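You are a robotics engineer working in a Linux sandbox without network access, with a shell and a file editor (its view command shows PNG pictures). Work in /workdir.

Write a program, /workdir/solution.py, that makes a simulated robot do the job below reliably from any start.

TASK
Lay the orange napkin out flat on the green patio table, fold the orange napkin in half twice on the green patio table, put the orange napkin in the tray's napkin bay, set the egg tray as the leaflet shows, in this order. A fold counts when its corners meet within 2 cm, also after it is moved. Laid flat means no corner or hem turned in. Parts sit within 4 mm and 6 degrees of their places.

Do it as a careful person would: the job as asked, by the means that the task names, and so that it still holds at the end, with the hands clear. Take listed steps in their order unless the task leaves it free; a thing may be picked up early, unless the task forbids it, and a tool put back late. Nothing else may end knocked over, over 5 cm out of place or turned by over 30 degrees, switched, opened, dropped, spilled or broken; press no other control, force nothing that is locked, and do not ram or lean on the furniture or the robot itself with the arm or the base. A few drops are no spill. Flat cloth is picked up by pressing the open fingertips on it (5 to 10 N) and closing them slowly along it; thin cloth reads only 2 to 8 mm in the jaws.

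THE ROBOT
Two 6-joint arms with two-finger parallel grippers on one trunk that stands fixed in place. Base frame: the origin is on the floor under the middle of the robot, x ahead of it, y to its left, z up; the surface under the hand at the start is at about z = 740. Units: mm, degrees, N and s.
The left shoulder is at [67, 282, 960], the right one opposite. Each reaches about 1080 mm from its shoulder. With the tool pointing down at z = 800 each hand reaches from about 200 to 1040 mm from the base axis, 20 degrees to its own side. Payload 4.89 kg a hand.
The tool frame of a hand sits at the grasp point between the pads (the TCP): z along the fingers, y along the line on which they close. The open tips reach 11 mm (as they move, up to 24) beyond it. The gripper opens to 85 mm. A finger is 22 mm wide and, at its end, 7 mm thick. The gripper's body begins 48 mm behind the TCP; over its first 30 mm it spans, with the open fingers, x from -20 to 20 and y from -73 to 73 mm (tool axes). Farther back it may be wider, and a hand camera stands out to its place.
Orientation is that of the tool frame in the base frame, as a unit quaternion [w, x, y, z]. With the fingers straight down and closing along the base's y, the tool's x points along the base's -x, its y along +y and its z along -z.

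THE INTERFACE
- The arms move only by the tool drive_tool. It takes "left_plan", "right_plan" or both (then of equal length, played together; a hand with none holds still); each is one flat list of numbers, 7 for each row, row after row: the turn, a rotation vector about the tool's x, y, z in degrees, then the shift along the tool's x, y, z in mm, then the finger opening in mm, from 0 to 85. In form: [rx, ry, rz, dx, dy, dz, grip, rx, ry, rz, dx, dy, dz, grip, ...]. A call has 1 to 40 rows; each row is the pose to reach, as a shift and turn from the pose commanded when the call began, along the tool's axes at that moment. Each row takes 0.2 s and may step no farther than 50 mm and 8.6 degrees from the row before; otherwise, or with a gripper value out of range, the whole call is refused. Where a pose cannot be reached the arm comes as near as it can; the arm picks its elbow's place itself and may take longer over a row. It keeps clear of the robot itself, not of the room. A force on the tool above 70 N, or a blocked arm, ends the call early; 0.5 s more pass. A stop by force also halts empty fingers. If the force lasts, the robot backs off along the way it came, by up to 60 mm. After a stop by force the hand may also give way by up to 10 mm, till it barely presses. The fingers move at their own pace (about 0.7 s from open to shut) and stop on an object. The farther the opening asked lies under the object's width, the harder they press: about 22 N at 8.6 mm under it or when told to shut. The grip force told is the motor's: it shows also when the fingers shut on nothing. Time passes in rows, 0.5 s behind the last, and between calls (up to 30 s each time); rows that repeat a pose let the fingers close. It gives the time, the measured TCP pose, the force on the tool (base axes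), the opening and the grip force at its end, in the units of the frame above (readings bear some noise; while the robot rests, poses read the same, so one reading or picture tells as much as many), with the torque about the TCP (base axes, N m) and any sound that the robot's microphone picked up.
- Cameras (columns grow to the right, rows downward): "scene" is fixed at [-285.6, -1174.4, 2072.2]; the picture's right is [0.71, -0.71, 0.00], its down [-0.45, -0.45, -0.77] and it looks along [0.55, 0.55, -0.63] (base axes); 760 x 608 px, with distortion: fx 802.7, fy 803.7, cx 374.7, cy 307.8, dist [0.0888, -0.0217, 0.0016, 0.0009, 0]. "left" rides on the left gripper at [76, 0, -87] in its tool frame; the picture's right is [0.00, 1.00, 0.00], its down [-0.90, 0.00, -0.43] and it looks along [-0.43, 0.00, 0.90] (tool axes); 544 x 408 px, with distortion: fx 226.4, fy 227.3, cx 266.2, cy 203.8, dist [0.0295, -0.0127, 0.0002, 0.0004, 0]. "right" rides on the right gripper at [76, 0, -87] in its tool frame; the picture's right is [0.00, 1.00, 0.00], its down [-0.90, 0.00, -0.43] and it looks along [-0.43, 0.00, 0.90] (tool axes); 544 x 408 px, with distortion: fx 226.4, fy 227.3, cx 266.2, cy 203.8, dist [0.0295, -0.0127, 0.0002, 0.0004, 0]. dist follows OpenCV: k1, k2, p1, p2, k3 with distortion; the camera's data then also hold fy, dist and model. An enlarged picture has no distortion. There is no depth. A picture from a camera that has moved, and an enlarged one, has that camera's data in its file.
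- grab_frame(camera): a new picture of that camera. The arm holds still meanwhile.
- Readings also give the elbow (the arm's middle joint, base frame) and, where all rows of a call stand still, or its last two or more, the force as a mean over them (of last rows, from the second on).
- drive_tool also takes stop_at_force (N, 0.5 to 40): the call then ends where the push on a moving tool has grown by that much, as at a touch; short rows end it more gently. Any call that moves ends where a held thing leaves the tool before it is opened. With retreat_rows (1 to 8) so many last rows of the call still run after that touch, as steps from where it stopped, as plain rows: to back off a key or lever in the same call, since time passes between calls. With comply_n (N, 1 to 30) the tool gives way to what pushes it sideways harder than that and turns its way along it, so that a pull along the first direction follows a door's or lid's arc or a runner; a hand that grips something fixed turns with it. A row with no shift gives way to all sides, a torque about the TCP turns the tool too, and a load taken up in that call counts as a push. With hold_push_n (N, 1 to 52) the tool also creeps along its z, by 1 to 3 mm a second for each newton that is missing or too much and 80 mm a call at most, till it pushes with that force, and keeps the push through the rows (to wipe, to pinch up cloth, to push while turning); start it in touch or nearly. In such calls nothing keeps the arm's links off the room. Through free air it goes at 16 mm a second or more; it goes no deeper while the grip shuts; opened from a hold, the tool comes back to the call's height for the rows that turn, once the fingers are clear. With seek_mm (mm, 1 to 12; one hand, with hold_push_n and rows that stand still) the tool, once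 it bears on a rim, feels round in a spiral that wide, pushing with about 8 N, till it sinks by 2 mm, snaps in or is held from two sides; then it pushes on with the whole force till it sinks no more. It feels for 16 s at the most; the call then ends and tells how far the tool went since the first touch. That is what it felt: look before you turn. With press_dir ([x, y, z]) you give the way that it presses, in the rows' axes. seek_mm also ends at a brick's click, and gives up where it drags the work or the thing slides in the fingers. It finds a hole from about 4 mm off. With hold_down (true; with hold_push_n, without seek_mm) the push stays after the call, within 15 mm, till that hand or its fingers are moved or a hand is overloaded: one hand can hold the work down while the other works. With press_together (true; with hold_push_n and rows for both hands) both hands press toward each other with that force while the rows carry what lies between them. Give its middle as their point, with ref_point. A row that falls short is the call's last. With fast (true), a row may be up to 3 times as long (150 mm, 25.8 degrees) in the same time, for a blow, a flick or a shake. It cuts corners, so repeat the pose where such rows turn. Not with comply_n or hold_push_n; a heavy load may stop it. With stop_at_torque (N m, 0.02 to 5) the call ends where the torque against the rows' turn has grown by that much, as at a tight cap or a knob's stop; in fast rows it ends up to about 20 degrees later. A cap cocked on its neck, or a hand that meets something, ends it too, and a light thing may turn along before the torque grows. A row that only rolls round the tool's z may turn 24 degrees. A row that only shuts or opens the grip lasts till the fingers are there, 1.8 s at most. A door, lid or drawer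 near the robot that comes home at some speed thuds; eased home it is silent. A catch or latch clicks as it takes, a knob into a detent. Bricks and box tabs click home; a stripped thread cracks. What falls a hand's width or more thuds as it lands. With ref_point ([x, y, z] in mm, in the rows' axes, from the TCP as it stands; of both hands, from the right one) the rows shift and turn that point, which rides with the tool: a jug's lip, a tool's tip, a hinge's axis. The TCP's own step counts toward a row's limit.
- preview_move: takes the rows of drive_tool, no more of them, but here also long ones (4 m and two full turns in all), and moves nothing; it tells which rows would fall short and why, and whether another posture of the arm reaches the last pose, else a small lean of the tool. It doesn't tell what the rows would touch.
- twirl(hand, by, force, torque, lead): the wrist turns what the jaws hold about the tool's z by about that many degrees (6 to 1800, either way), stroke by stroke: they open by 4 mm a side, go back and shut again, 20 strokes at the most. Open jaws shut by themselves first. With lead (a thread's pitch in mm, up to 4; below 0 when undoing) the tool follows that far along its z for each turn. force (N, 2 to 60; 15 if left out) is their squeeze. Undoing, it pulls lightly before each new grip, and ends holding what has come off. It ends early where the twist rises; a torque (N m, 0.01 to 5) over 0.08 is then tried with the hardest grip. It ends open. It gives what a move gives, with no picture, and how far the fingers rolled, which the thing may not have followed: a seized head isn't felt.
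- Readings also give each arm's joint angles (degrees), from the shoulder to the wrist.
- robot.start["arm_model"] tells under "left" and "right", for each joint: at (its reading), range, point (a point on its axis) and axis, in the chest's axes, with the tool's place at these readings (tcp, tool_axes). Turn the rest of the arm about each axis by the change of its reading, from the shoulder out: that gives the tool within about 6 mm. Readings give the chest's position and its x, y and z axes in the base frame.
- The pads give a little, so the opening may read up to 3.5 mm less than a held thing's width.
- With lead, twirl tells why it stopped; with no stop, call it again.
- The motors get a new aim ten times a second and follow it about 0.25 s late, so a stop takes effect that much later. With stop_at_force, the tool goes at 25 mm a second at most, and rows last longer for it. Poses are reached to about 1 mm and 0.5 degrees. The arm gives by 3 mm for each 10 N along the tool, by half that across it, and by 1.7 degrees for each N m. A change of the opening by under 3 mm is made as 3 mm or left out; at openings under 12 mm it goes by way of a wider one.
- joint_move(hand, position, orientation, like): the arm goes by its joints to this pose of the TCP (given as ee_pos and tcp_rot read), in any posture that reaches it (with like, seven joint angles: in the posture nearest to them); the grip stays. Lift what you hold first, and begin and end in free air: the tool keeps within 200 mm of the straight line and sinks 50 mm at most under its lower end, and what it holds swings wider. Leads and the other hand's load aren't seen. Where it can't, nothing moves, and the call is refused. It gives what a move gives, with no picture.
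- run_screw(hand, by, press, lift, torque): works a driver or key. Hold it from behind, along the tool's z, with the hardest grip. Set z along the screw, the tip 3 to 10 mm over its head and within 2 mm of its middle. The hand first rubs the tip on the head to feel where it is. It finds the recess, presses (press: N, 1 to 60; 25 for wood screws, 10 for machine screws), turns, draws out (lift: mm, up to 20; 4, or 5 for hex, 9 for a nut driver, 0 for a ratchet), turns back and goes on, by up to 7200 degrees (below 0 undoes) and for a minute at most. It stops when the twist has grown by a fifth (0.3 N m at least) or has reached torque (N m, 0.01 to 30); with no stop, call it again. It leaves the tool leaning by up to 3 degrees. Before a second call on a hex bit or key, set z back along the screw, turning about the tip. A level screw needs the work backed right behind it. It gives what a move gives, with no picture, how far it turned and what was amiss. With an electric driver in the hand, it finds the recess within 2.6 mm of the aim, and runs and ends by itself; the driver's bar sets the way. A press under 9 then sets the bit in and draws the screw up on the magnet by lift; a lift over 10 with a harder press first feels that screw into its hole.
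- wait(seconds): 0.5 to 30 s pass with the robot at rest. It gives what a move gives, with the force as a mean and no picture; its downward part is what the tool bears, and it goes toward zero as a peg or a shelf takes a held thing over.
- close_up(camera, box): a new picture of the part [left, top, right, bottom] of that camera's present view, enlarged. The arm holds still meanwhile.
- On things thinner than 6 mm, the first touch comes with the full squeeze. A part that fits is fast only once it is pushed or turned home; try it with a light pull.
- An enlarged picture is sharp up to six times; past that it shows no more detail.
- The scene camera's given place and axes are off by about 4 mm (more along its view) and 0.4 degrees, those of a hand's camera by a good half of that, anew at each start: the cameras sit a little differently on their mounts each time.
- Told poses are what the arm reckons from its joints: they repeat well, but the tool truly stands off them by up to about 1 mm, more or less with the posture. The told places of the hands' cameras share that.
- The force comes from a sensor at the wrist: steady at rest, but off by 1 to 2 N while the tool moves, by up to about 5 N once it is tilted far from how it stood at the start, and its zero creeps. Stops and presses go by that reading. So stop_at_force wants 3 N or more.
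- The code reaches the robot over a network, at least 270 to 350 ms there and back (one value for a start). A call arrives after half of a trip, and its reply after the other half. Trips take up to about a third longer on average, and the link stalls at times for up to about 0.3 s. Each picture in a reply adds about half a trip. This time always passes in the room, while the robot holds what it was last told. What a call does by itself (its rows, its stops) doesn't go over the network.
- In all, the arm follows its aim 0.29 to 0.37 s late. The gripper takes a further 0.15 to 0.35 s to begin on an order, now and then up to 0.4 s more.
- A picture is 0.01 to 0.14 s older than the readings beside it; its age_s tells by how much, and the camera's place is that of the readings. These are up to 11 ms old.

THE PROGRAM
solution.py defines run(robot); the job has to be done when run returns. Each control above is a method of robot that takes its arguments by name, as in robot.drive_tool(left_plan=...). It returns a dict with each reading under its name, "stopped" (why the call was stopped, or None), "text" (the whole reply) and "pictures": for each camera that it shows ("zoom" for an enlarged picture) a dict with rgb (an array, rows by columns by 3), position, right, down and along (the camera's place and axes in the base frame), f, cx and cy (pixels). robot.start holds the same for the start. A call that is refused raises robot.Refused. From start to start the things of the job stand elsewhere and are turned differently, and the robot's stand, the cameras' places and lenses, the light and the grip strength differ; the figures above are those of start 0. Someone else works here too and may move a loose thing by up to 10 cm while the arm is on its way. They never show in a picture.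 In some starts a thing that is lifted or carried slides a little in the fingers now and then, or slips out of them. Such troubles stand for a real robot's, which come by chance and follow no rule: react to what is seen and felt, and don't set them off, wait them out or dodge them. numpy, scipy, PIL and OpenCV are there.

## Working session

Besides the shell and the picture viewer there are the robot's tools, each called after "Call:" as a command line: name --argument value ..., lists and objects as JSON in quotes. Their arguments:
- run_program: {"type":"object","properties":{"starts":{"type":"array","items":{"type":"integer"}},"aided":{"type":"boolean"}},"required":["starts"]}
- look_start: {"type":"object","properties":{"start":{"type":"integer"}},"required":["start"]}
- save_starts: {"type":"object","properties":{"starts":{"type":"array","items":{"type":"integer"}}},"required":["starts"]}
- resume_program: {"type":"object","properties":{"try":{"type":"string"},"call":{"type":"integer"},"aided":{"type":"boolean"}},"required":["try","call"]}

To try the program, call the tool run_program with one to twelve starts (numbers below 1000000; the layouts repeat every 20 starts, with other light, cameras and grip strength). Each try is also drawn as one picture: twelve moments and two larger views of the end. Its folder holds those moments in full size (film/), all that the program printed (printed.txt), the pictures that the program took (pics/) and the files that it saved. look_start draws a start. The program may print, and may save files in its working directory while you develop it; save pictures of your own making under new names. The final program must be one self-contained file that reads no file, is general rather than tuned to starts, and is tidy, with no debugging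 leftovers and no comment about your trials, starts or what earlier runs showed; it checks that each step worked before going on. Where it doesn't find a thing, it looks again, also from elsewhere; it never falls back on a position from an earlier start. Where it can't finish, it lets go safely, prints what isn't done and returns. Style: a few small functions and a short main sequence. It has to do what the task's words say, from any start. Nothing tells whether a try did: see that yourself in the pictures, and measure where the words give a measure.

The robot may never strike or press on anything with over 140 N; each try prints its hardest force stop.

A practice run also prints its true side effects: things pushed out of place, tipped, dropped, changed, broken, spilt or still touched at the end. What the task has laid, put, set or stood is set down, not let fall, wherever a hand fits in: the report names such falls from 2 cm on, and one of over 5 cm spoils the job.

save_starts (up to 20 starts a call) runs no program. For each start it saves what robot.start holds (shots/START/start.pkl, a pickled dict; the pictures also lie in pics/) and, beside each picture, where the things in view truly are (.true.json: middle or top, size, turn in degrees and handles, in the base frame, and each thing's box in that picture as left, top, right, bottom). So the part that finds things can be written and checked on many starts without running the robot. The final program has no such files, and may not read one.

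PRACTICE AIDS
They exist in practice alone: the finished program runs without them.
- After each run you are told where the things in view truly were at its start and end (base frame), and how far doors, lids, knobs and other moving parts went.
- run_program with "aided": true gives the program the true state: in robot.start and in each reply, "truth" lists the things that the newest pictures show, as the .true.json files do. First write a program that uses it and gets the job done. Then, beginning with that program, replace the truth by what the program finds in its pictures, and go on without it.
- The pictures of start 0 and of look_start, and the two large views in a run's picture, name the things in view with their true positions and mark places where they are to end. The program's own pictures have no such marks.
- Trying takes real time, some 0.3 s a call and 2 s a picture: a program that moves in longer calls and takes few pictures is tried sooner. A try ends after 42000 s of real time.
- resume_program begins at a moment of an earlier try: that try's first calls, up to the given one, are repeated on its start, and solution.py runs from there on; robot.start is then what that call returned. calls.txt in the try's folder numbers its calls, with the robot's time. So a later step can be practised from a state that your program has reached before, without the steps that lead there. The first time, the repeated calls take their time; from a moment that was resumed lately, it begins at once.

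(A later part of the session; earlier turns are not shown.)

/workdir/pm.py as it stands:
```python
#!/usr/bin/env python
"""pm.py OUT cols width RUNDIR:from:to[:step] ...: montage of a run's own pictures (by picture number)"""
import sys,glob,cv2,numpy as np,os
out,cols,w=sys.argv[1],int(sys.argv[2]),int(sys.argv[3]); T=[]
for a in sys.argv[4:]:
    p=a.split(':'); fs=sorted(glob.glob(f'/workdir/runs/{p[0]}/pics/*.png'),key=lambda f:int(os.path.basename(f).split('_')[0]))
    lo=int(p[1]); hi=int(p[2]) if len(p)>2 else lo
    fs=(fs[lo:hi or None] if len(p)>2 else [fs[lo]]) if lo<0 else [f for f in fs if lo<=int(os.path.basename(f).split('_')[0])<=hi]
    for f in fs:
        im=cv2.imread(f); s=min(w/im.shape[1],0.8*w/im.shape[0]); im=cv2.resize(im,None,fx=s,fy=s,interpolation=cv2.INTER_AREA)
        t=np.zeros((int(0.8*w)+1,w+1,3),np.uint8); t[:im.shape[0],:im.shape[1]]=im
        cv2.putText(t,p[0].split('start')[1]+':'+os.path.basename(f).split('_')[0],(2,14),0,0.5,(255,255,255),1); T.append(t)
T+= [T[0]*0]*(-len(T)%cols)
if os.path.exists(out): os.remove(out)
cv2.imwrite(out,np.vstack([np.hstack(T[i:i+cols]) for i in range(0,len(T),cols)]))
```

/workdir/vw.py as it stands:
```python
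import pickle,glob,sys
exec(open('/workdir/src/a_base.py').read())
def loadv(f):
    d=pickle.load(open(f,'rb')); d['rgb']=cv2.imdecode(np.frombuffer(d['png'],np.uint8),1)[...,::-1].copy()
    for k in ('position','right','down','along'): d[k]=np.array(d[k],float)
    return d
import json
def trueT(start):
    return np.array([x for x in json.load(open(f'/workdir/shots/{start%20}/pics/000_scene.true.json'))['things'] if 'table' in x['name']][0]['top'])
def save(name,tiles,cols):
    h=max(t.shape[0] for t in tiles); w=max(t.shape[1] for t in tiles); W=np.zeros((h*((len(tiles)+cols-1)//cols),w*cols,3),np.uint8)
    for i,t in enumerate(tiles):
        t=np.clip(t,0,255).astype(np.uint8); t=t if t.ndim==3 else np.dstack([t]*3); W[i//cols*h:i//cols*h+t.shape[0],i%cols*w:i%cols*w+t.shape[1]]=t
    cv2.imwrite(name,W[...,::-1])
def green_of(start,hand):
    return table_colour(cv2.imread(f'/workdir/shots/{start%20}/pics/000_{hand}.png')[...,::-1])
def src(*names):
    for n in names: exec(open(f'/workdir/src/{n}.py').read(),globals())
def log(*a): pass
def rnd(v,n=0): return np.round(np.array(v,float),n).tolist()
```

View /workdir/v/a.png

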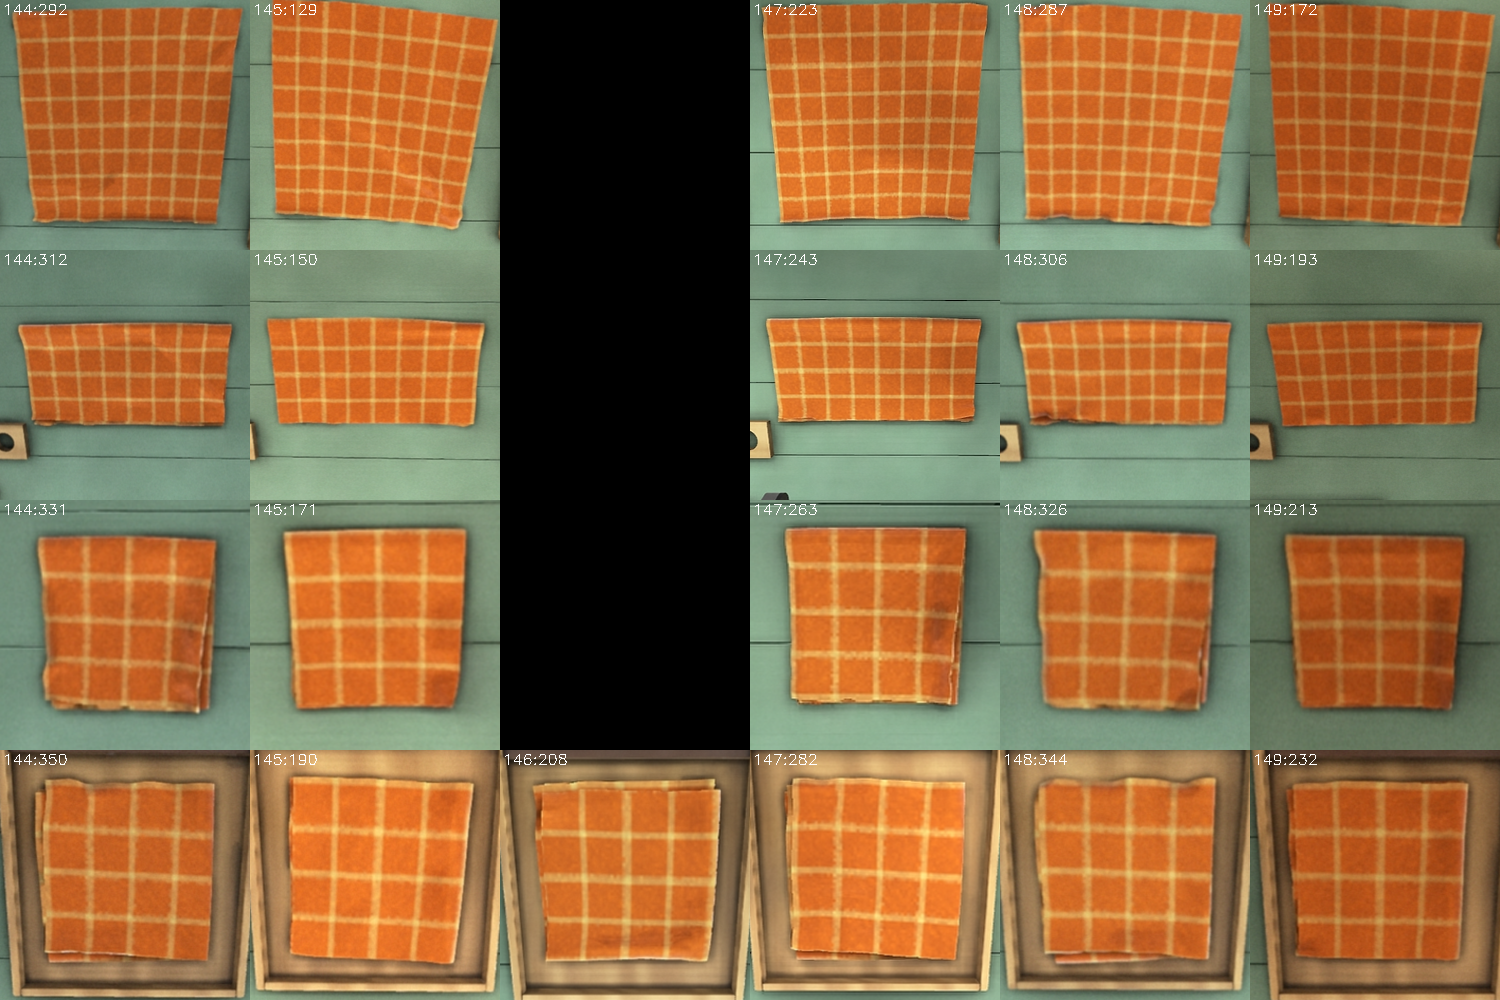

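View /workdir/v/b.png

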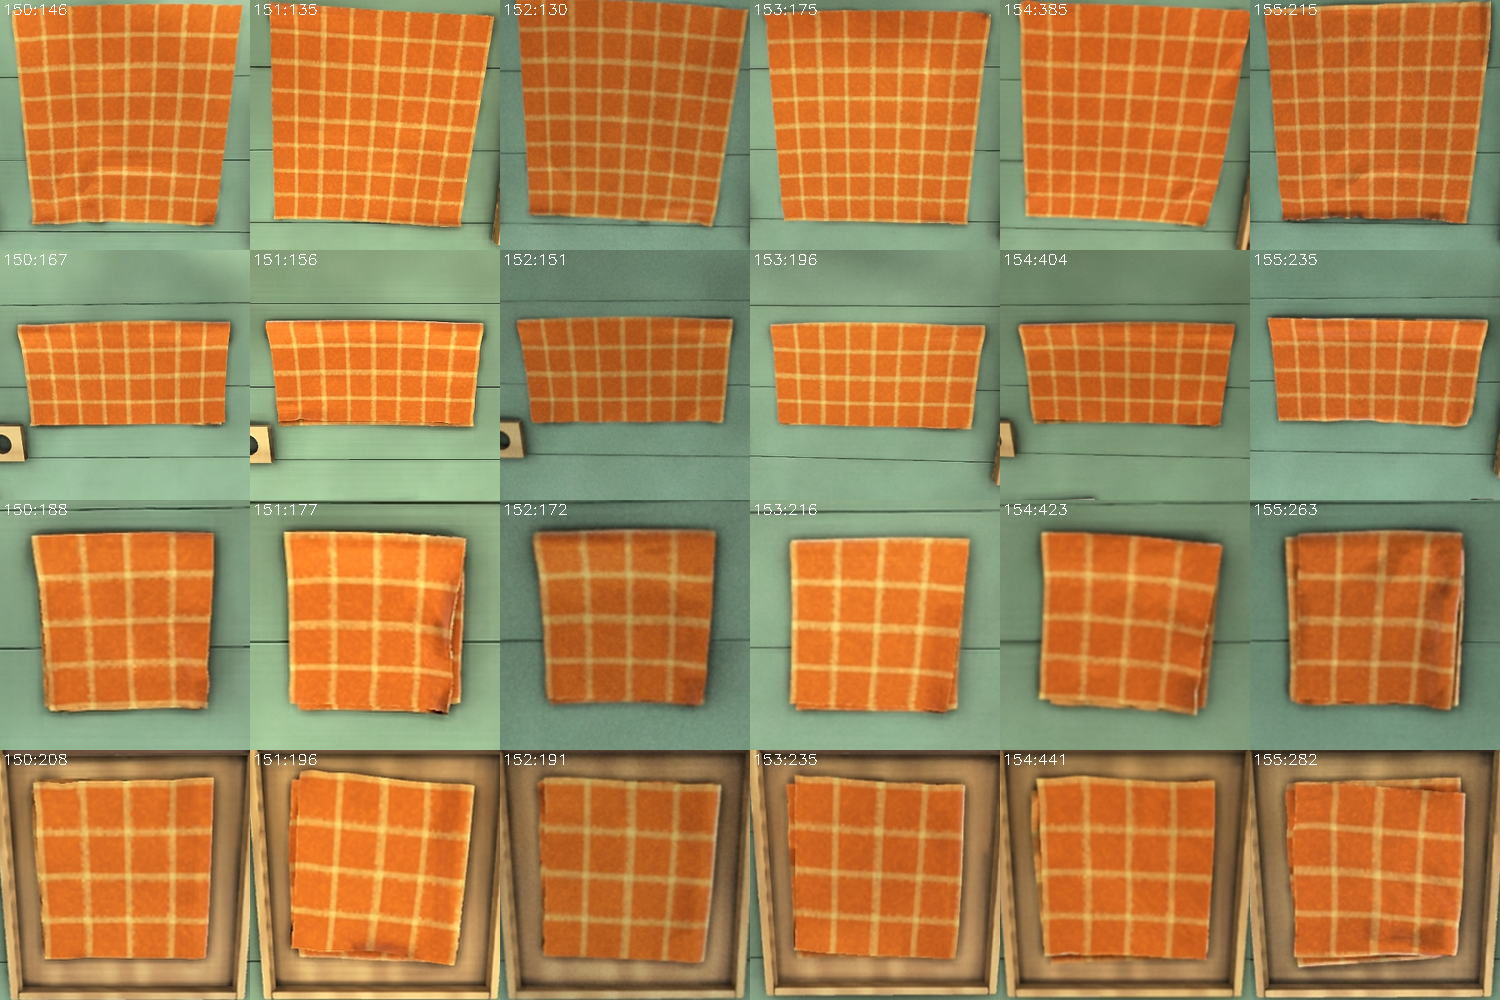

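```bash
cd /workdir && ./pm.py v/a.png 6 260 053_start146:100:208
```

```text
(no output)
```

View /workdir/v/a.png

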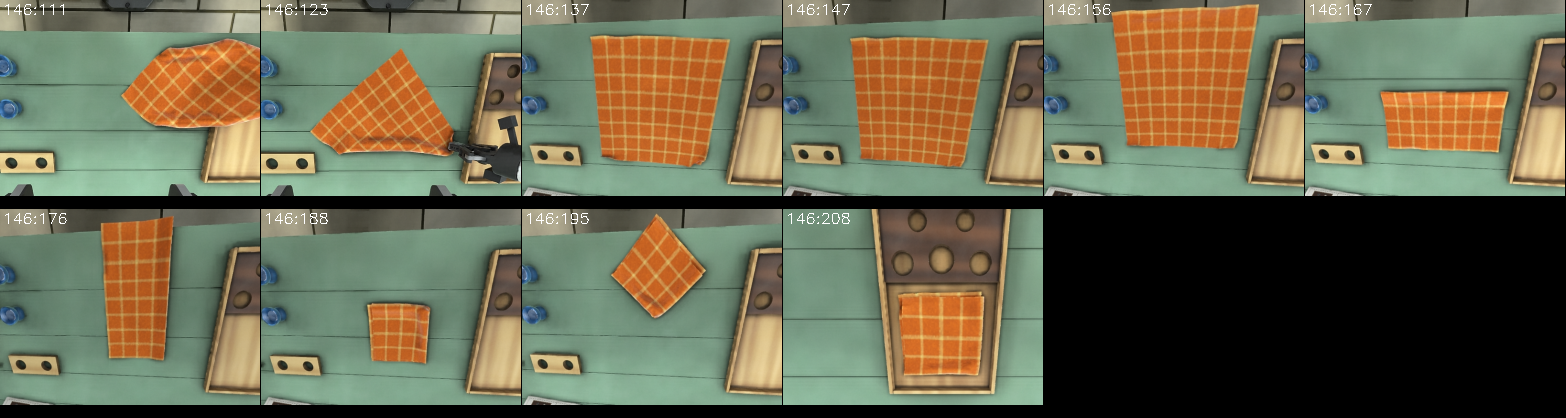

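Call:
run_program --starts '[156,157,158,159,160,161,162,163,164,165,166,167]'

```text
start 156: the program ran to its end; ended at 1490 s after 539 calls; force stops 0; side effects: none; picture: runs/054_start156/film.png
truly, at the start (base frame, mm): orange napkin middle [597.0, 110.0, 758.0], its own corners [[560.0, 148.0, 741.0], [507.0, 48.0, 741.0], [670.0, 57.0, 746.0], [714.0, 188.0, 741.0]], 31% lying open; green patio table top [730.0, 70.0, 740.0], turned -90.0 degrees; tray's napkin bay top [649.0, 408.0, 746.0], turned -90.0 degrees; egg cup middle [634.0, -77.0, 762.0], turned -1.0 degrees; boiled egg middle [643.0, -198.0, 768.0], turned -36.0 degrees; egg cup middle [617.0, -427.0, 762.0], turned -66.0 degrees; boiled egg middle [760.0, -286.0, 768.0], turned 59.0 degrees; salt pot middle [769.0, -25.0, 767.0], turned -33.0 degrees; pepper pot middle [567.0, -213.0, 767.0], turned -30.0 degrees; honey pot middle [720.0, -388.0, 762.0], turned -10.0 degrees; honey pot lid middle [574.0, -296.0, 756.0], turned 158.0 degrees; leaflet middle [940.0, -196.0, 873.0], turned -85.0 degrees; egg tray middle [588.0, 408.0, 753.0], turned -90.0 degrees
truly, at the end (base frame, mm): orange napkin middle [649.0, 405.0, 749.0], its own corners [[574.0, 331.0, 747.0], [580.0, 326.0, 747.0], [582.0, 329.0, 748.0], [580.0, 328.0, 748.0]], 26% lying open; green patio table top [730.0, 70.0, 740.0], turned -90.0 degrees; tray's napkin bay top [649.0, 408.0, 746.0], turned -90.0 degrees; egg cup middle [516.0, 477.0, 768.0], turned -1.0 degrees; boiled egg middle [516.0, 477.0, 808.0], turned -37.0 degrees; egg cup middle [516.0, 340.0, 768.0], turned -67.0 degrees; boiled egg middle [516.0, 340.0, 808.0], turned 59.0 degrees; salt pot middle [453.0, 448.0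, 773.0], turned -46.0 degrees; pepper pot middle [454.0, 368.0, 773.0], turned -36.0 degrees; honey pot middle [510.0, 408.0, 768.0], turned 82.0 degrees; honey pot lid middle [510.0, 408.0, 799.0], turned -68.0 degrees; egg tray middle [588.0, 408.0, 753.0], turned -90.0 degrees; divider board middle [535.0, -663.0, 776.0], turned -90.0 degrees; cane plate middle [448.0, -710.0, 757.0], turned -90.0 degrees; grooved shelf board middle [585.0, -710.0, 776.0], turned -90.0 degrees; divider board middle [535.0, -757.0, 776.0], turned -90.0 degrees

start 157: the program ran to its end; ended at 1222 s after 454 calls; force stops 0; side effects: none; picture: runs/054_start157/film.png
truly, at the start (base frame, mm): orange napkin middle [636.0, 153.0, 759.0], its own corners [[610.0, 189.0, 741.0], [553.0, 126.0, 741.0], [717.0, 112.0, 741.0], [755.0, 203.0, 741.0]], 25% lying open; green patio table top [780.0, 120.0, 740.0], turned -90.0 degrees; tray's napkin bay top [699.0, 458.0, 746.0], turned -90.0 degrees; egg cup middle [626.0, -105.0, 762.0], turned -50.0 degrees; boiled egg middle [821.0, -56.0, 768.0], turned -176.0 degrees; egg cup middle [648.0, -284.0, 762.0], turned 166.0 degrees; boiled egg middle [663.0, -30.0, 768.0], turned -175.0 degrees; salt pot middle [571.0, -293.0, 767.0], turned 39.0 degrees; pepper pot middle [831.0, -165.0, 767.0], turned 12.0 degrees; honey pot middle [518.0, -84.0, 762.0], turned 71.0 degrees; honey pot lid middle [612.0, -194.0, 756.0], turned -117.0 degrees; egg tray middle [638.0, 458.0, 753.0], turned -90.0 degrees
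truly, at the end (base frame, mm): orange napkin middle [698.0, 454.0, 749.0], its own corners [[622.0, 380.0, 748.0], [638.0, 393.0, 746.0], [626.0, 385.0, 753.0], [619.0, 382.0, 748.0]], 25% lying open; green patio table top [780.0, 120.0, 740.0], turned -90.0 degrees; tray's napkin bay top [699.0, 458.0, 746.0], turned -90.0 degrees; egg cup middle [566.0, 527.0, 768.0], turned -95.0 degrees; boiled egg middle [566.0, 527.0, 808.0], turned -176.0 degrees; egg cup middle [565.0, 389.0, 768.0], turned 166.0 degrees; boiled egg middle [565.0, 389.0, 808.0], turned -175.0 degrees; salt pot middle [504.0, 498.0, 773.0], turned 39.0 degrees; pepper pot middle [505.0, 418.0, 773.0], turned 13.0 degrees; honey pot middle [560.0, 458.0, 768.0], turned 135.0 degrees; honey pot lid middle [561.0, 458.0, 799.0], turned -27.0 degrees; divider board middle [585.0, -613.0, 776.0], turned -90.0 degrees; egg tray middle [638.0, 458.0, 753.0], turned -90.0 degrees; cane plate middle [498.0, -660.0, 757.0], turned -90.0 degrees; grooved shelf board middle [635.0, -660.0, 776.0], turned -90.0 degrees; divider board middle [585.0, -707.0, 776.0], turned -90.0 degrees

start 158: the program ran to its end; ended at 897 s after 345 calls; force stops 0; side effects: none; picture: runs/054_start158/film.png
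truly, at the start (base frame, mm): orange napkin middle [631.0, 76.0, 759.0], its own corners [[610.0, 116.0, 741.0], [546.0, 49.0, 741.0], [708.0, 30.0, 743.0], [696.0, 176.0, 741.0]], 27% lying open; green patio table top [680.0, 70.0, 740.0], turned -90.0 degrees; tray's napkin bay top [599.0, 408.0, 746.0], turned -90.0 degrees; egg cup middle [511.0, -463.0, 762.0], turned -79.0 degrees; boiled egg middle [597.0, -164.0, 768.0], turned 131.0 degrees; egg cup middle [521.0, -70.0, 762.0], turned 59.0 degrees; boiled egg middle [440.0, -297.0, 768.0], turned -179.0 degrees; salt pot middle [429.0, -227.0, 767.0], turned -73.0 degrees; pepper pot middle [410.0, -83.0, 767.0], turned -147.0 degrees; honey pot middle [651.0, -404.0, 762.0], turned 31.0 degrees; honey pot lid middle [531.0, -272.0, 756.0], turned 28.0 degrees; leaflet middle [872.0, -226.0, 873.0], turned -87.0 degrees; egg tray middle [538.0, 408.0, 753.0], turned -90.0 degrees
truly, at the end (base frame, mm): orange napkin middle [598.0, 404.0, 749.0], its own corners [[518.0, 336.0, 752.0], [523.0, 333.0, 754.0], [524.0, 334.0, 751.0], [519.0, 335.0, 752.0]], 26% lying open; green patio table top [680.0, 70.0, 740.0], turned -90.0 degrees; tray's napkin bay top [599.0, 408.0, 746.0], turned -90.0 degrees; egg cup middle [466.0, 340.0, 768.0], turned -34.0 degrees; boiled egg middle [466.0, 340.0, 808.0], turned 144.0 degrees; egg cup middle [467.0, 477.0, 768.0], turned -31.0 degrees; boiled egg middle [467.0, 477.0, 808.0], turned 122.0 degrees; salt pot middle [404.0, 448.0, 773.0], turned -75.0 degrees; pepper pot middle [403.0, 368.0, 773.0], turned -139.0 degrees; honey pot middle [460.0, 408.0, 768.0], turned 120.0 degrees; honey pot lid middle [460.0, 408.0, 799.0], turned 113.0 degrees; egg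 tray middle [538.0, 408.0, 753.0], turned -90.0 degrees; divider board middle [485.0, -663.0, 776.0], turned -90.0 degrees; grooved shelf board middle [535.0, -710.0, 776.0], turned -90.0 degrees; cane plate middle [398.0, -710.0, 757.0], turned -90.0 degrees; plain shelf board middle [585.0, -710.0, 776.0], turned -90.0 degrees

start 159: the program ran to its end; ended at 1330 s after 480 calls; force stops 0; side effects: none; picture: runs/054_start159/film.png
truly, at the start (base frame, mm): orange napkin middle [598.0, 4.0, 758.0], its own corners [[576.0, 34.0, 741.0], [526.0, -36.0, 741.0], [689.0, -49.0, 741.0], [653.0, 80.0, 749.0]], 20% lying open; green patio table top [730.0, -30.0, 740.0], turned -90.0 degrees; tray's napkin bay top [649.0, 308.0, 746.0], turned -90.0 degrees; egg cup middle [470.0, -184.0, 762.0], turned -168.0 degrees; boiled egg middle [697.0, -178.0, 768.0], turned 21.0 degrees; egg cup middle [601.0, -314.0, 762.0], turned 21.0 degrees; boiled egg middle [754.0, -525.0, 768.0], turned 169.0 degrees; salt pot middle [524.0, -315.0, 767.0], turned 41.0 degrees; pepper pot middle [605.0, -225.0, 767.0], turned 113.0 degrees; honey pot middle [784.0, -333.0, 762.0], turned -180.0 degrees; honey pot lid middle [450.0, -368.0, 756.0], turned 95.0 degrees; egg tray middle [588.0, 308.0, 753.0], turned -90.0 degrees; leaflet middle [941.0, -217.0, 873.0], turned -96.0 degrees; divider board middle [535.0, -763.0, 776.0], turned -90.0 degrees
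truly, at the end (base frame, mm): orange napkin middle [647.0, 307.0, 749.0], its own corners [[571.0, 229.0, 754.0], [575.0, 230.0, 753.0], [579.0, 232.0, 748.0], [570.0, 235.0, 752.0]], 26% lying open; green patio table top [730.0, -30.0, 740.0], turned -90.0 degrees; tray's napkin bay top [649.0, 308.0, 746.0], turned -90.0 degrees; egg cup middle [517.0, 240.0, 768.0], turned -166.0 degrees; boiled egg middle [516.0, 378.0, 808.0], turned 81.0 degrees; egg cup middle [516.0, 378.0, 768.0], turned 6.0 degrees; boiled egg middle [517.0, 240.0, 808.0], turned 169.0 degrees; salt pot middle [454.0, 348.0, 773.0], turned 56.0 degrees; pepper pot middle [454.0, 268.0, 773.0], turned 23.0 degrees; honey pot middle [511.0, 308.0, 768.0], turned -90.0 degrees; honey pot lid middle [511.0, 308.0, 799.0], turned -175.0 degrees; egg tray middle [588.0, 308.0, 753.0], turned -90.0 degrees; divider board middle [535.0, -763.0, 776.0], turned -90.0 degrees

start 160: the program ran to its end; ended at 1298 s after 484 calls; force stops 0; side effects: none; picture: runs/054_start160/film.png
truly, at the start (base frame, mm): orange napkin middle [758.0, 88.0, 759.0], its own corners [[736.0, 119.0, 741.0], [662.0, 52.0, 741.0], [827.0, 41.0, 743.0], [822.0, 161.0, 741.0]], 24% lying open; green patio table top [830.0, 20.0, 740.0], turned -90.0 degrees; tray's napkin bay top [749.0, 358.0, 746.0], turned -90.0 degrees; egg cup middle [898.0, -261.0, 762.0], turned 42.0 degrees; boiled egg middle [829.0, -151.0, 768.0], turned 159.0 degrees; egg cup middle [566.0, -128.0, 762.0], turned 35.0 degrees; boiled egg middle [707.0, -256.0, 768.0], turned -109.0 degrees; salt pot middle [631.0, -278.0, 767.0], turned 36.0 degrees; pepper pot middle [705.0, -163.0, 767.0], turned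 -84.0 degrees; honey pot middle [526.0, -371.0, 762.0], turned -28.0 degrees; honey pot lid middle [703.0, -458.0, 756.0], turned -135.0 degrees; egg tray middle [688.0, 358.0, 753.0], turned -90.0 degrees; divider board middle [635.0, -713.0, 776.0], turned -90.0 degrees; leaflet middle [1067.0, -247.0, 873.0], turned -90.0 degrees
truly, at the end (base frame, mm): orange napkin middle [739.0, 362.0, 749.0], its own corners [[664.0, 292.0, 747.0], [665.0, 290.0, 754.0], [666.0, 283.0, 755.0], [666.0, 289.0, 753.0]], 25% lying open; green patio table top [830.0, 20.0, 740.0], turned -90.0 degrees; tray's napkin bay top [749.0, 358.0, 746.0], turned -90.0 degrees; egg cup middle [616.0, 427.0, 768.0], turned 45.0 degrees; boiled egg middle [616.0, 289.0, 808.0], turned 84.0 degrees; egg cup middle [616.0, 289.0, 768.0], turned 35.0 degrees; salt pot middle [553.0, 398.0, 773.0], turned 16.0 degrees; pepper pot middle [554.0, 318.0, 773.0], turned -69.0 degrees; honey pot middle [609.0, 358.0, 768.0], turned 63.0 degrees; honey pot lid middle [609.0, 357.0, 799.0], turned -45.0 degrees; egg tray middle [688.0, 358.0, 753.0], turned -90.0 degrees; divider board middle [635.0, -713.0, 776.0], turned -90.0 degrees; cane plate middle [548.0, -760.0, 757.0], turned -90.0 degrees

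start 161: the program ran to its end; ended at 1043 s after 390 calls; force stops 0; side effects: none; picture: runs/054_start161/film.png
truly, at the start (base frame, mm): orange napkin middle [694.0, -81.0, 756.0], its own corners [[658.0, -47.0, 741.0], [610.0, -135.0, 742.0], [801.0, -84.0, 741.0], [722.0, 0.0, 741.0]], 28% lying open; green patio table top [730.0, -80.0, 740.0], turned -90.0 degrees; tray's napkin bay top [649.0, 258.0, 746.0], turned -90.0 degrees; egg cup middle [533.0, -228.0, 762.0], turned 173.0 degrees; boiled egg middle [456.0, -435.0, 768.0], turned -179.0 degrees; egg cup middle [737.0, -547.0, 762.0], turned -38.0 degrees; boiled egg middle [784.0, -363.0, 768.0], turned -27.0 degrees; salt pot middle [664.0, -261.0, 767.0], turned -60.0 degrees; pepper pot middle [445.0, -353.0, 767.0], turned 97.0 degrees; honey pot middle [779.0, -162.0, 762.0], turned -106.0 degrees; honey pot lid middle [588.0, -435.0, 756.0], turned 102.0 degrees; leaflet middle [944.0, -339.0, 873.0], turned -94.0 degrees; egg tray middle [588.0, 258.0, 753.0], turned -90.0 degrees
truly, at the end (base frame, mm): orange napkin middle [645.0, 253.0, 749.0], its own corners [[573.0, 176.0, 747.0], [582.0, 193.0, 746.0], [570.0, 182.0, 755.0], [574.0, 177.0, 751.0]], 26% lying open; green patio table top [730.0, -80.0, 740.0], turned -90.0 degrees; tray's napkin bay top [649.0, 258.0, 746.0], turned -90.0 degrees; egg cup middle [515.0, 189.0, 768.0], turned 171.0 degrees; boiled egg middle [515.0, 328.0, 808.0], turned -179.0 degrees; egg cup middle [515.0, 328.0, 768.0], turned -39.0 degrees; boiled egg middle [515.0, 189.0, 808.0], turned -12.0 degrees; salt pot middle [454.0, 298.0, 773.0], turned -15.0 degrees; pepper pot middle [453.0, 219.0, 773.0],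 turned 142.0 degrees; honey pot middle [510.0, 259.0, 768.0], turned 43.0 degrees; honey pot lid middle [510.0, 258.0, 799.0], turned -168.0 degrees; egg tray middle [588.0, 258.0, 753.0], turned -90.0 degrees; divider board middle [535.0, -813.0, 776.0], turned -90.0 degrees

start 162: the program ran to its end; ended at 931 s after 344 calls; force stops 0; side effects: none; picture: runs/054_start162/film.png
truly, at the start (base frame, mm): orange napkin middle [588.0, 135.0, 758.0], its own corners [[568.0, 170.0, 741.0], [500.0, 118.0, 741.0], [657.0, 55.0, 741.0], [707.0, 146.0, 752.0]], 24% lying open; green patio table top [680.0, 120.0, 740.0], turned -90.0 degrees; tray's napkin bay top [599.0, 458.0, 746.0], turned -90.0 degrees; egg cup middle [692.0, -62.0, 762.0], turned 0.0 degrees; boiled egg middle [460.0, -30.0, 768.0], turned -3.0 degrees; egg cup middle [523.0, -249.0, 762.0], turned -174.0 degrees; boiled egg middle [536.0, -40.0, 768.0], turned -69.0 degrees; salt pot middle [367.0, -216.0, 767.0], turned -104.0 degrees; pepper pot middle [507.0, -184.0, 767.0], turned -33.0 degrees; honey pot middle [609.0, -350.0, 762.0], turned -89.0 degrees; honey pot lid middle [378.0, 26.0, 756.0], turned -165.0 degrees; leaflet middle [886.0, -191.0, 873.0], turned -94.0 degrees; egg tray middle [538.0, 458.0, 753.0], turned -90.0 degrees
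truly, at the end (base frame, mm): orange napkin middle [594.0, 456.0, 749.0], its own corners [[517.0, 389.0, 753.0], [524.0, 383.0, 753.0], [524.0, 379.0, 753.0], [526.0, 398.0, 746.0]], 26% lying open; green patio table top [680.0, 120.0, 740.0], turned -90.0 degrees; tray's napkin bay top [599.0, 458.0, 746.0], turned -90.0 degrees; egg cup middle [466.0, 389.0, 768.0], turned -75.0 degrees; boiled egg middle [466.0, 389.0, 808.0], turned -33.0 degrees; egg cup middle [467.0, 527.0, 768.0], turned 110.0 degrees; boiled egg middle [467.0, 527.0, 808.0], turned -84.0 degrees; salt pot middle [405.0, 498.0, 773.0], turned -104.0 degrees; pepper pot middle [403.0, 418.0, 773.0], turned -34.0 degrees; honey pot middle [460.0, 457.0, 768.0], turned 1.0 degrees; honey pot lid middle [460.0, 457.0, 799.0], turned -75.0 degrees; divider board middle [485.0, -613.0, 776.0], turned -90.0 degrees; egg tray middle [538.0, 458.0, 753.0], turned -90.0 degrees; grooved shelf board middle [535.0, -660.0, 776.0], turned -90.0 degrees; cane plate middle [398.0, -660.0, 757.0], turned -90.0 degrees; divider board middle [485.0, -707.0, 776.0], turned -90.0 degrees

start 163: the program ran to its end; ended at 1876 s after 659 calls; force stops 0; side effects: none; picture: runs/054_start163/film.png
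truly, at the start (base frame, mm): orange napkin middle [667.0, 27.0, 759.0], its own corners [[622.0, 51.0, 741.0], [599.0, -39.0, 741.0], [761.0, 25.0, 741.0], [708.0, 131.0, 741.0]], 25% lying open; green patio table top [780.0, 20.0, 740.0], turned -90.0 degrees; tray's napkin bay top [699.0, 358.0, 746.0], turned -90.0 degrees; egg cup middle [776.0, -159.0, 762.0], turned -156.0 degrees; boiled egg middle [587.0, -211.0, 768.0], turned -97.0 degrees; egg cup middle [736.0, -422.0, 762.0], turned -5.0 degrees; boiled egg middle [479.0, -39.0, 768.0], turned 51.0 degrees; salt pot middle [631.0, -318.0, 767.0], turned -140.0 degrees; pepper pot middle [666.0, -482.0, 767.0], turned 159.0 degrees; honey pot middle [549.0, -402.0, 762.0], turned -49.0 degrees; honey pot lid middle [701.0, -177.0, 756.0], turned 167.0 degrees; leaflet middle [964.0, -219.0, 873.0], turned -92.0 degrees; egg tray middle [638.0, 358.0, 753.0], turned -90.0 degrees; divider board middle [585.0, -713.0, 776.0], turned -90.0 degrees; roof board middle [735.0, -760.0, 790.0], turned -90.0 degrees; roof board middle [785.0, -760.0, 790.0], turned -90.0 degrees
truly, at the end (base frame, mm): orange napkin middle [694.0, 359.0, 749.0], its own corners [[620.0, 280.0, 756.0], [620.0, 285.0, 753.0], [622.0, 284.0, 747.0], [618.0, 290.0, 752.0]], 27% lying open; green patio table top [780.0, 20.0, 740.0], turned -90.0 degrees; tray's napkin bay top [699.0, 358.0, 746.0], turned -90.0 degrees; egg cup middle [566.0, 289.0, 768.0], turned 131.0 degrees; boiled egg middle [565.0, 427.0, 808.0], turned -97.0 degrees; egg cup middle [565.0, 427.0, 768.0], turned 73.0 degrees; boiled egg middle [566.0, 289.0, 808.0], turned 51.0 degrees; salt pot middle [504.0, 399.0, 773.0], turned -139.0 degrees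; pepper pot middle [504.0, 318.0, 773.0], turned 160.0 degrees; honey pot middle [560.0, 358.0, 768.0], turned 40.0 degrees; honey pot lid middle [560.0, 357.0, 799.0], turned -88.0 degrees; egg tray middle [638.0, 358.0, 753.0], turned -90.0 degrees; divider board middle [585.0, -713.0, 776.0], turned -90.0 degrees; cane plate middle [498.0, -760.0, 757.0], turned -90.0 degrees; grooved shelf board middle [635.0, -760.0, 776.0], turned -90.0 degrees

start 164: the program ran to its end; ended at 1086 s after 409 calls; force stops 0; side effects: none; picture: runs/054_start164/film.png
truly, at the start (base frame, mm): orange napkin middle [736.0, 103.0, 760.0], its own corners [[697.0, 131.0, 741.0], [689.0, 22.0, 741.0], [846.0, 84.0, 741.0], [802.0, 200.0, 763.0]], 23% lying open; green patio table top [830.0, 70.0, 740.0], turned -90.0 degrees; tray's napkin bay top [749.0, 408.0, 746.0], turned -90.0 degrees; egg cup middle [791.0, -369.0, 762.0], turned 26.0 degrees; boiled egg middle [528.0, 5.0, 768.0], turned 37.0 degrees; egg cup middle [581.0, -87.0, 762.0], turned 81.0 degrees; boiled egg middle [616.0, -278.0, 768.0], turned -91.0 degrees; salt pot middle [692.0, -426.0, 767.0], turned 124.0 degrees; pepper pot middle [661.0, -80.0, 767.0], turned -15.0 degrees; honey pot middle [803.0, -82.0, 762.0], turned 123.0 degrees; honey pot lid middle [531.0, -250.0, 756.0], turned 178.0 degrees; egg tray middle [688.0, 408.0, 753.0], turned -90.0 degrees
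truly, at the end (base frame, mm): orange napkin middle [741.0, 405.0, 749.0], its own corners [[663.0, 337.0, 754.0], [668.0, 331.0, 752.0], [670.0, 330.0, 749.0], [664.0, 334.0, 751.0]], 27% lying open; green patio table top [830.0, 70.0, 740.0], turned -90.0 degrees; tray's napkin bay top [749.0, 408.0, 746.0], turned -90.0 degrees; egg cup middle [616.0, 340.0, 768.0], turned 72.0 degrees; boiled egg middle [616.0, 340.0, 808.0], turned 37.0 degrees; egg cup middle [615.0, 478.0, 768.0], turned 79.0 degrees; boiled egg middle [615.0, 478.0, 808.0], turned -91.0 degrees; salt pot middle [554.0, 448.0, 773.0], turned 163.0 degrees; pepper pot middle [555.0, 368.0, 773.0], turned -48.0 degrees; honey pot middle [609.0, 409.0, 768.0], turned -90.0 degrees; honey pot lid middle [609.0, 410.0, 799.0], turned -92.0 degrees; divider board middle [635.0, -663.0, 776.0], turned -90.0 degrees; egg tray middle [688.0, 408.0, 753.0], turned -90.0 degrees; cane plate middle [548.0, -710.0, 757.0], turned -90.0 degrees; grooved shelf board middle [685.0, -710.0, 776.0], turned -90.0 degrees; divider board middle [635.0, -757.0, 776.0], turned -90.0 degrees

start 165: the program ran to its end; ended at 1080 s after 407 calls; force stops 0; side effects: none; picture: runs/054_start165/film.png
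truly, at the start (base frame, mm): orange napkin middle [646.0, 4.0, 759.0], its own corners [[610.0, 32.0, 741.0], [562.0, -34.0, 741.0], [743.0, -58.0, 741.0], [708.0, 102.0, 741.0]], 26% lying open; green patio table top [780.0, 20.0, 740.0], turned -90.0 degrees; tray's napkin bay top [699.0, 358.0, 746.0], turned -90.0 degrees; egg cup middle [493.0, -505.0, 762.0], turned -146.0 degrees; boiled egg middle [604.0, -144.0, 768.0], turned -85.0 degrees; egg cup middle [577.0, -498.0, 762.0], turned 35.0 degrees; boiled egg middle [710.0, -453.0, 768.0], turned -175.0 degrees; salt pot middle [497.0, -66.0, 767.0], turned -170.0 degrees; pepper pot middle [824.0, -149.0, 767.0], turned -141.0 degrees; honey pot middle [628.0, -399.0, 762.0], turned 0.0 degrees; honey pot lid middle [620.0, -276.0, 756.0], turned -163.0 degrees; egg tray middle [638.0, 358.0, 753.0], turned -90.0 degrees; leaflet middle [978.0, -328.0, 873.0], turned -93.0 degrees
truly, at the end (base frame, mm): orange napkin middle [700.0, 352.0, 749.0], its own corners [[621.0, 279.0, 751.0], [631.0, 271.0, 750.0], [632.0, 275.0, 749.0], [634.0, 275.0, 748.0]], 27% lying open; green patio table top [780.0, 20.0, 740.0], turned -90.0 degrees; tray's napkin bay top [699.0, 358.0, 746.0], turned -90.0 degrees; egg cup middle [566.0, 289.0, 768.0], turned -113.0 degrees; boiled egg middle [566.0, 426.0, 808.0], turned -65.0 degrees; egg cup middle [566.0, 426.0, 768.0], turned 40.0 degrees; boiled egg middle [566.0, 288.0, 808.0], turned -174.0 degrees; salt pot middle [505.0, 398.0, 773.0], turned -166.0 degrees; pepper pot middle [504.0, 318.0, 773.0], turned -136.0 degrees; honey pot middle [560.0, 358.0, 768.0], turned 90.0 degrees; honey pot lid middle [560.0, 359.0, 799.0], turned -118.0 degrees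; egg tray middle [638.0, 358.0, 753.0], turned -90.0 degrees; divider board middle [585.0, -713.0, 776.0], turned -90.0 degrees; cane plate middle [498.0, -760.0, 757.0], turned -90.0 degrees; grooved shelf board middle [635.0, -760.0, 776.0], turned -90.0 degrees

start 166: the program ran to its end; ended at 950 s after 353 calls; force stops 0; side effects: none; picture: runs/054_start166/film.png
truly, at the start (base frame, mm): orange napkin middle [834.0, -13.0, 760.0], its own corners [[801.0, 9.0, 741.0], [784.0, -100.0, 741.0], [921.0, -27.0, 741.0], [938.0, 55.0, 741.0]], 25% lying open; green patio table top [880.0, -80.0, 740.0], turned -90.0 degrees; tray's napkin bay top [799.0, 258.0, 746.0], turned -90.0 degrees; egg cup middle [704.0, -330.0, 762.0], turned -99.0 degrees; boiled egg middle [809.0, -227.0, 768.0], turned -131.0 degrees; egg cup middle [605.0, -270.0, 762.0], turned 107.0 degrees; boiled egg middle [853.0, -513.0, 768.0], turned -166.0 degrees; salt pot middle [579.0, -550.0, 767.0], turned 155.0 degrees; pepper pot middle [923.0, -189.0, 767.0], turned 147.0 degrees; honey pot middle [768.0, -527.0, 762.0], turned 144.0 degrees; honey pot lid middle [701.0, -237.0, 756.0], turned 3.0 degrees; egg tray middle [738.0, 258.0, 753.0], turned -90.0 degrees
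truly, at the end (base frame, mm): orange napkin middle [800.0, 256.0, 749.0], its own corners [[718.0, 187.0, 749.0], [728.0, 189.0, 747.0], [721.0, 191.0, 751.0], [716.0, 183.0, 751.0]], 26% lying open; green patio table top [880.0, -80.0, 740.0], turned -90.0 degrees; tray's napkin bay top [799.0, 258.0, 746.0], turned -90.0 degrees; egg cup middle [665.0, 327.0, 768.0], turned -59.0 degrees; boiled egg middle [665.0, 327.0, 808.0], turned -116.0 degrees; egg cup middle [667.0, 190.0, 768.0], turned 106.0 degrees; boiled egg middle [667.0, 190.0, 808.0], turned -121.0 degrees; salt pot middle [605.0, 297.0, 773.0], turned 155.0 degrees; pepper pot middle [605.0, 219.0, 773.0], turned 147.0 degrees; honey pot middle [661.0, 258.0, 768.0], turned -125.0 degrees; honey pot lid middle [661.0, 257.0, 799.0], turned 123.0 degrees

start 167: the program ran to its end; ended at 1060 s after 393 calls; force stops 0; side effects: none; picture: runs/054_start167/film.png
truly, at the start (base frame, mm): orange napkin middle [709.0, 138.0, 760.0], its own corners [[697.0, 175.0, 741.0], [626.0, 145.0, 741.0], [784.0, 44.0, 741.0], [802.0, 190.0, 750.0]], 23% lying open; green patio table top [780.0, 120.0, 740.0], turned -90.0 degrees; tray's napkin bay top [699.0, 458.0, 746.0], turned -90.0 degrees; egg cup middle [588.0, -198.0, 762.0], turned -80.0 degrees; boiled egg middle [645.0, -96.0, 760.0], turned -86.0 degrees; egg cup middle [624.0, -50.0, 762.0], turned -111.0 degrees; boiled egg middle [532.0, -69.0, 768.0], turned -165.0 degrees; salt pot middle [575.0, -269.0, 767.0], turned 108.0 degrees; pepper pot middle [503.0, -285.0, 767.0], turned -119.0 degrees; honey pot middle [632.0, -333.0, 762.0], turned -160.0 degrees; honey pot lid middle [767.0, -310.0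, 756.0], turned 52.0 degrees; egg tray middle [638.0, 458.0, 753.0], turned -90.0 degrees
truly, at the end (base frame, mm): orange napkin middle [700.0, 450.0, 749.0], its own corners [[624.0, 377.0, 751.0], [621.0, 385.0, 754.0], [625.0, 378.0, 748.0], [625.0, 387.0, 751.0]], 26% lying open; green patio table top [780.0, 120.0, 740.0], turned -90.0 degrees; tray's napkin bay top [699.0, 458.0, 746.0], turned -90.0 degrees; egg cup middle [567.0, 526.0, 768.0], turned -19.0 degrees; boiled egg middle [567.0, 389.0, 808.0], turned 75.0 degrees; egg cup middle [567.0, 389.0, 768.0], turned -65.0 degrees; salt pot middle [504.0, 497.0, 773.0], turned 106.0 degrees; pepper pot middle [504.0, 417.0, 773.0], turned -120.0 degrees; honey pot middle [561.0, 457.0, 768.0], turned -68.0 degrees; honey pot lid middle [562.0, 456.0, 799.0], turned -158.0 degrees; divider board middle [585.0, -613.0, 776.0], turned -90.0 degrees; egg tray middle [638.0, 458.0, 753.0], turned -90.0 degrees; cane plate middle [498.0, -660.0, 757.0], turned -90.0 degrees; grooved shelf board middle [635.0, -660.0, 776.0], turned -90.0 degrees; divider board middle [585.0, -707.0, 776.0], turned -90.0 degrees; plain shelf board middle [685.0, -660.0, 776.0], turned -90.0 degrees
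```

```bash
cd /workdir && python - <<E
import numpy as np,itertools
C={156:[[574,331,747],[580,326,747],[582,329,748],[580,328,748]],157:[[622,380,748],[638,393,746],[626,385,753],[619,382,748]],158:[[518,336,752],[523,333,754],[524,334,751],[519,335,752]],159:[[571,229,754],[575,230,753],[579,232,748],[570,235,752]],160:[[664,292,747],[665,290,754],[666,283,755],[666,289,753]],161:[[573,176,747],[582,193,746],[570,182,755],[574,177,751]],162:[[517,389,753],[524,383,753],[524,379,753],[526,398,746]],163:[[620,280,756],[620,285,753],[622,284,747],[618,290,752]],164:[[663,337,754],[668,331,752],[670,330,749],[664,334,751]],165:[[621,279,751],[631,271,750],[632,275,749],[634,275,748]],166:[[718,187,749],[728,189,747],[721,191,751],[716,183,751]],167:[[624,377,751],[621,385,754],[625,378,748],[625,387,751]]}
for k,c in C.items():
    c=np.array(c,float); print(k, round(max(np.linalg.norm(a-b) for a,b in itertools.combinations(c,2)),1))
E
cat runs/054_*/printed.txt; ./un.py -m runs/054_start*
```

```text
156 8.3
157 22.0
158 6.4
159 10.4
160 12.2
161 19.3
162 20.3
163 11.0
164 11.1
165 13.9
166 14.0
167 10.0
156 ..... 155:F11 164:F9 176:F5 187:F4 196:F5 207:F5 222:F-3 231:F-3 eeeeeee 307:F18 316:F18 331:F3 339:F1 345:F-2 e 365:H-3 e 384:Q-6 e 402:B-6  | close views 41 
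157 . 116:F16 146:F17 162:F17 191:F0 198:F-3 eeeeee 264:F-4 273:F-5 e 293:H0 e 312:Q-6 e 331:B-6  | close views 40 
158 . 105:F3 115:F0 122:F-4 e 143:H-5 e 164:Q-6 e 184:B-6  | close views 41 
159 . 105:F16 115:F99 122:F9 138:F-2 147:F-4 e 168:H-5 e 189:Q5 .. 262:F-3 270:F-3 e 290:H-6 e 309:Q-3 e 328:B-6  | close views 44 
160 .. 132:F1 142:F1 149:F-4 e 169:H1 e 190:Q2 225:F12 233:F9 245:F9 260:F3 268:F3 275:F-5 e 294:H-4 e 314:Q-6 e 332:B-6  | close views 44 
161 ... 161:F7 170:F1 181:F0 e 201:H-5 e 222:Q-6 e 241:B-6  | close views 43 
162 .. 132:F9 141:F-2 e 163:H-2 e 183:Q-2 e 202:B-2  | close views 41 
163 ...... 207:F99 216:F4 227:F3 243:F5 251:F-1 258:F-4 e 278:H-2 e 298:Q8 . 350:F99 359:F99 374:F-2 e 394:H2 432:F6 440:F0 451:F1 465:F1 474:F-2 e 493:H-5 e 511:Q-1 e 529:B-4  | close views 42 
164 . 127:F8 136:F10 143:F13 159:F2 168:F-1 175:F-4 e 196:H-5 e 216:Q-5 e 235:B-6  | close views 45 
165 . 106:F17 116:F24 123:F24 139:F-2 148:F-5 e 169:H-5 e 190:Q-3 e 209:B-5  | close views 49 
166  195:B-6  | close views 44 
167 .. 136:F12 145:F11 153:F8 169:F5 178:F0 185:F-3 e 205:H-6 e 225:Q-3 e 244:B-4  | close views 43 
```

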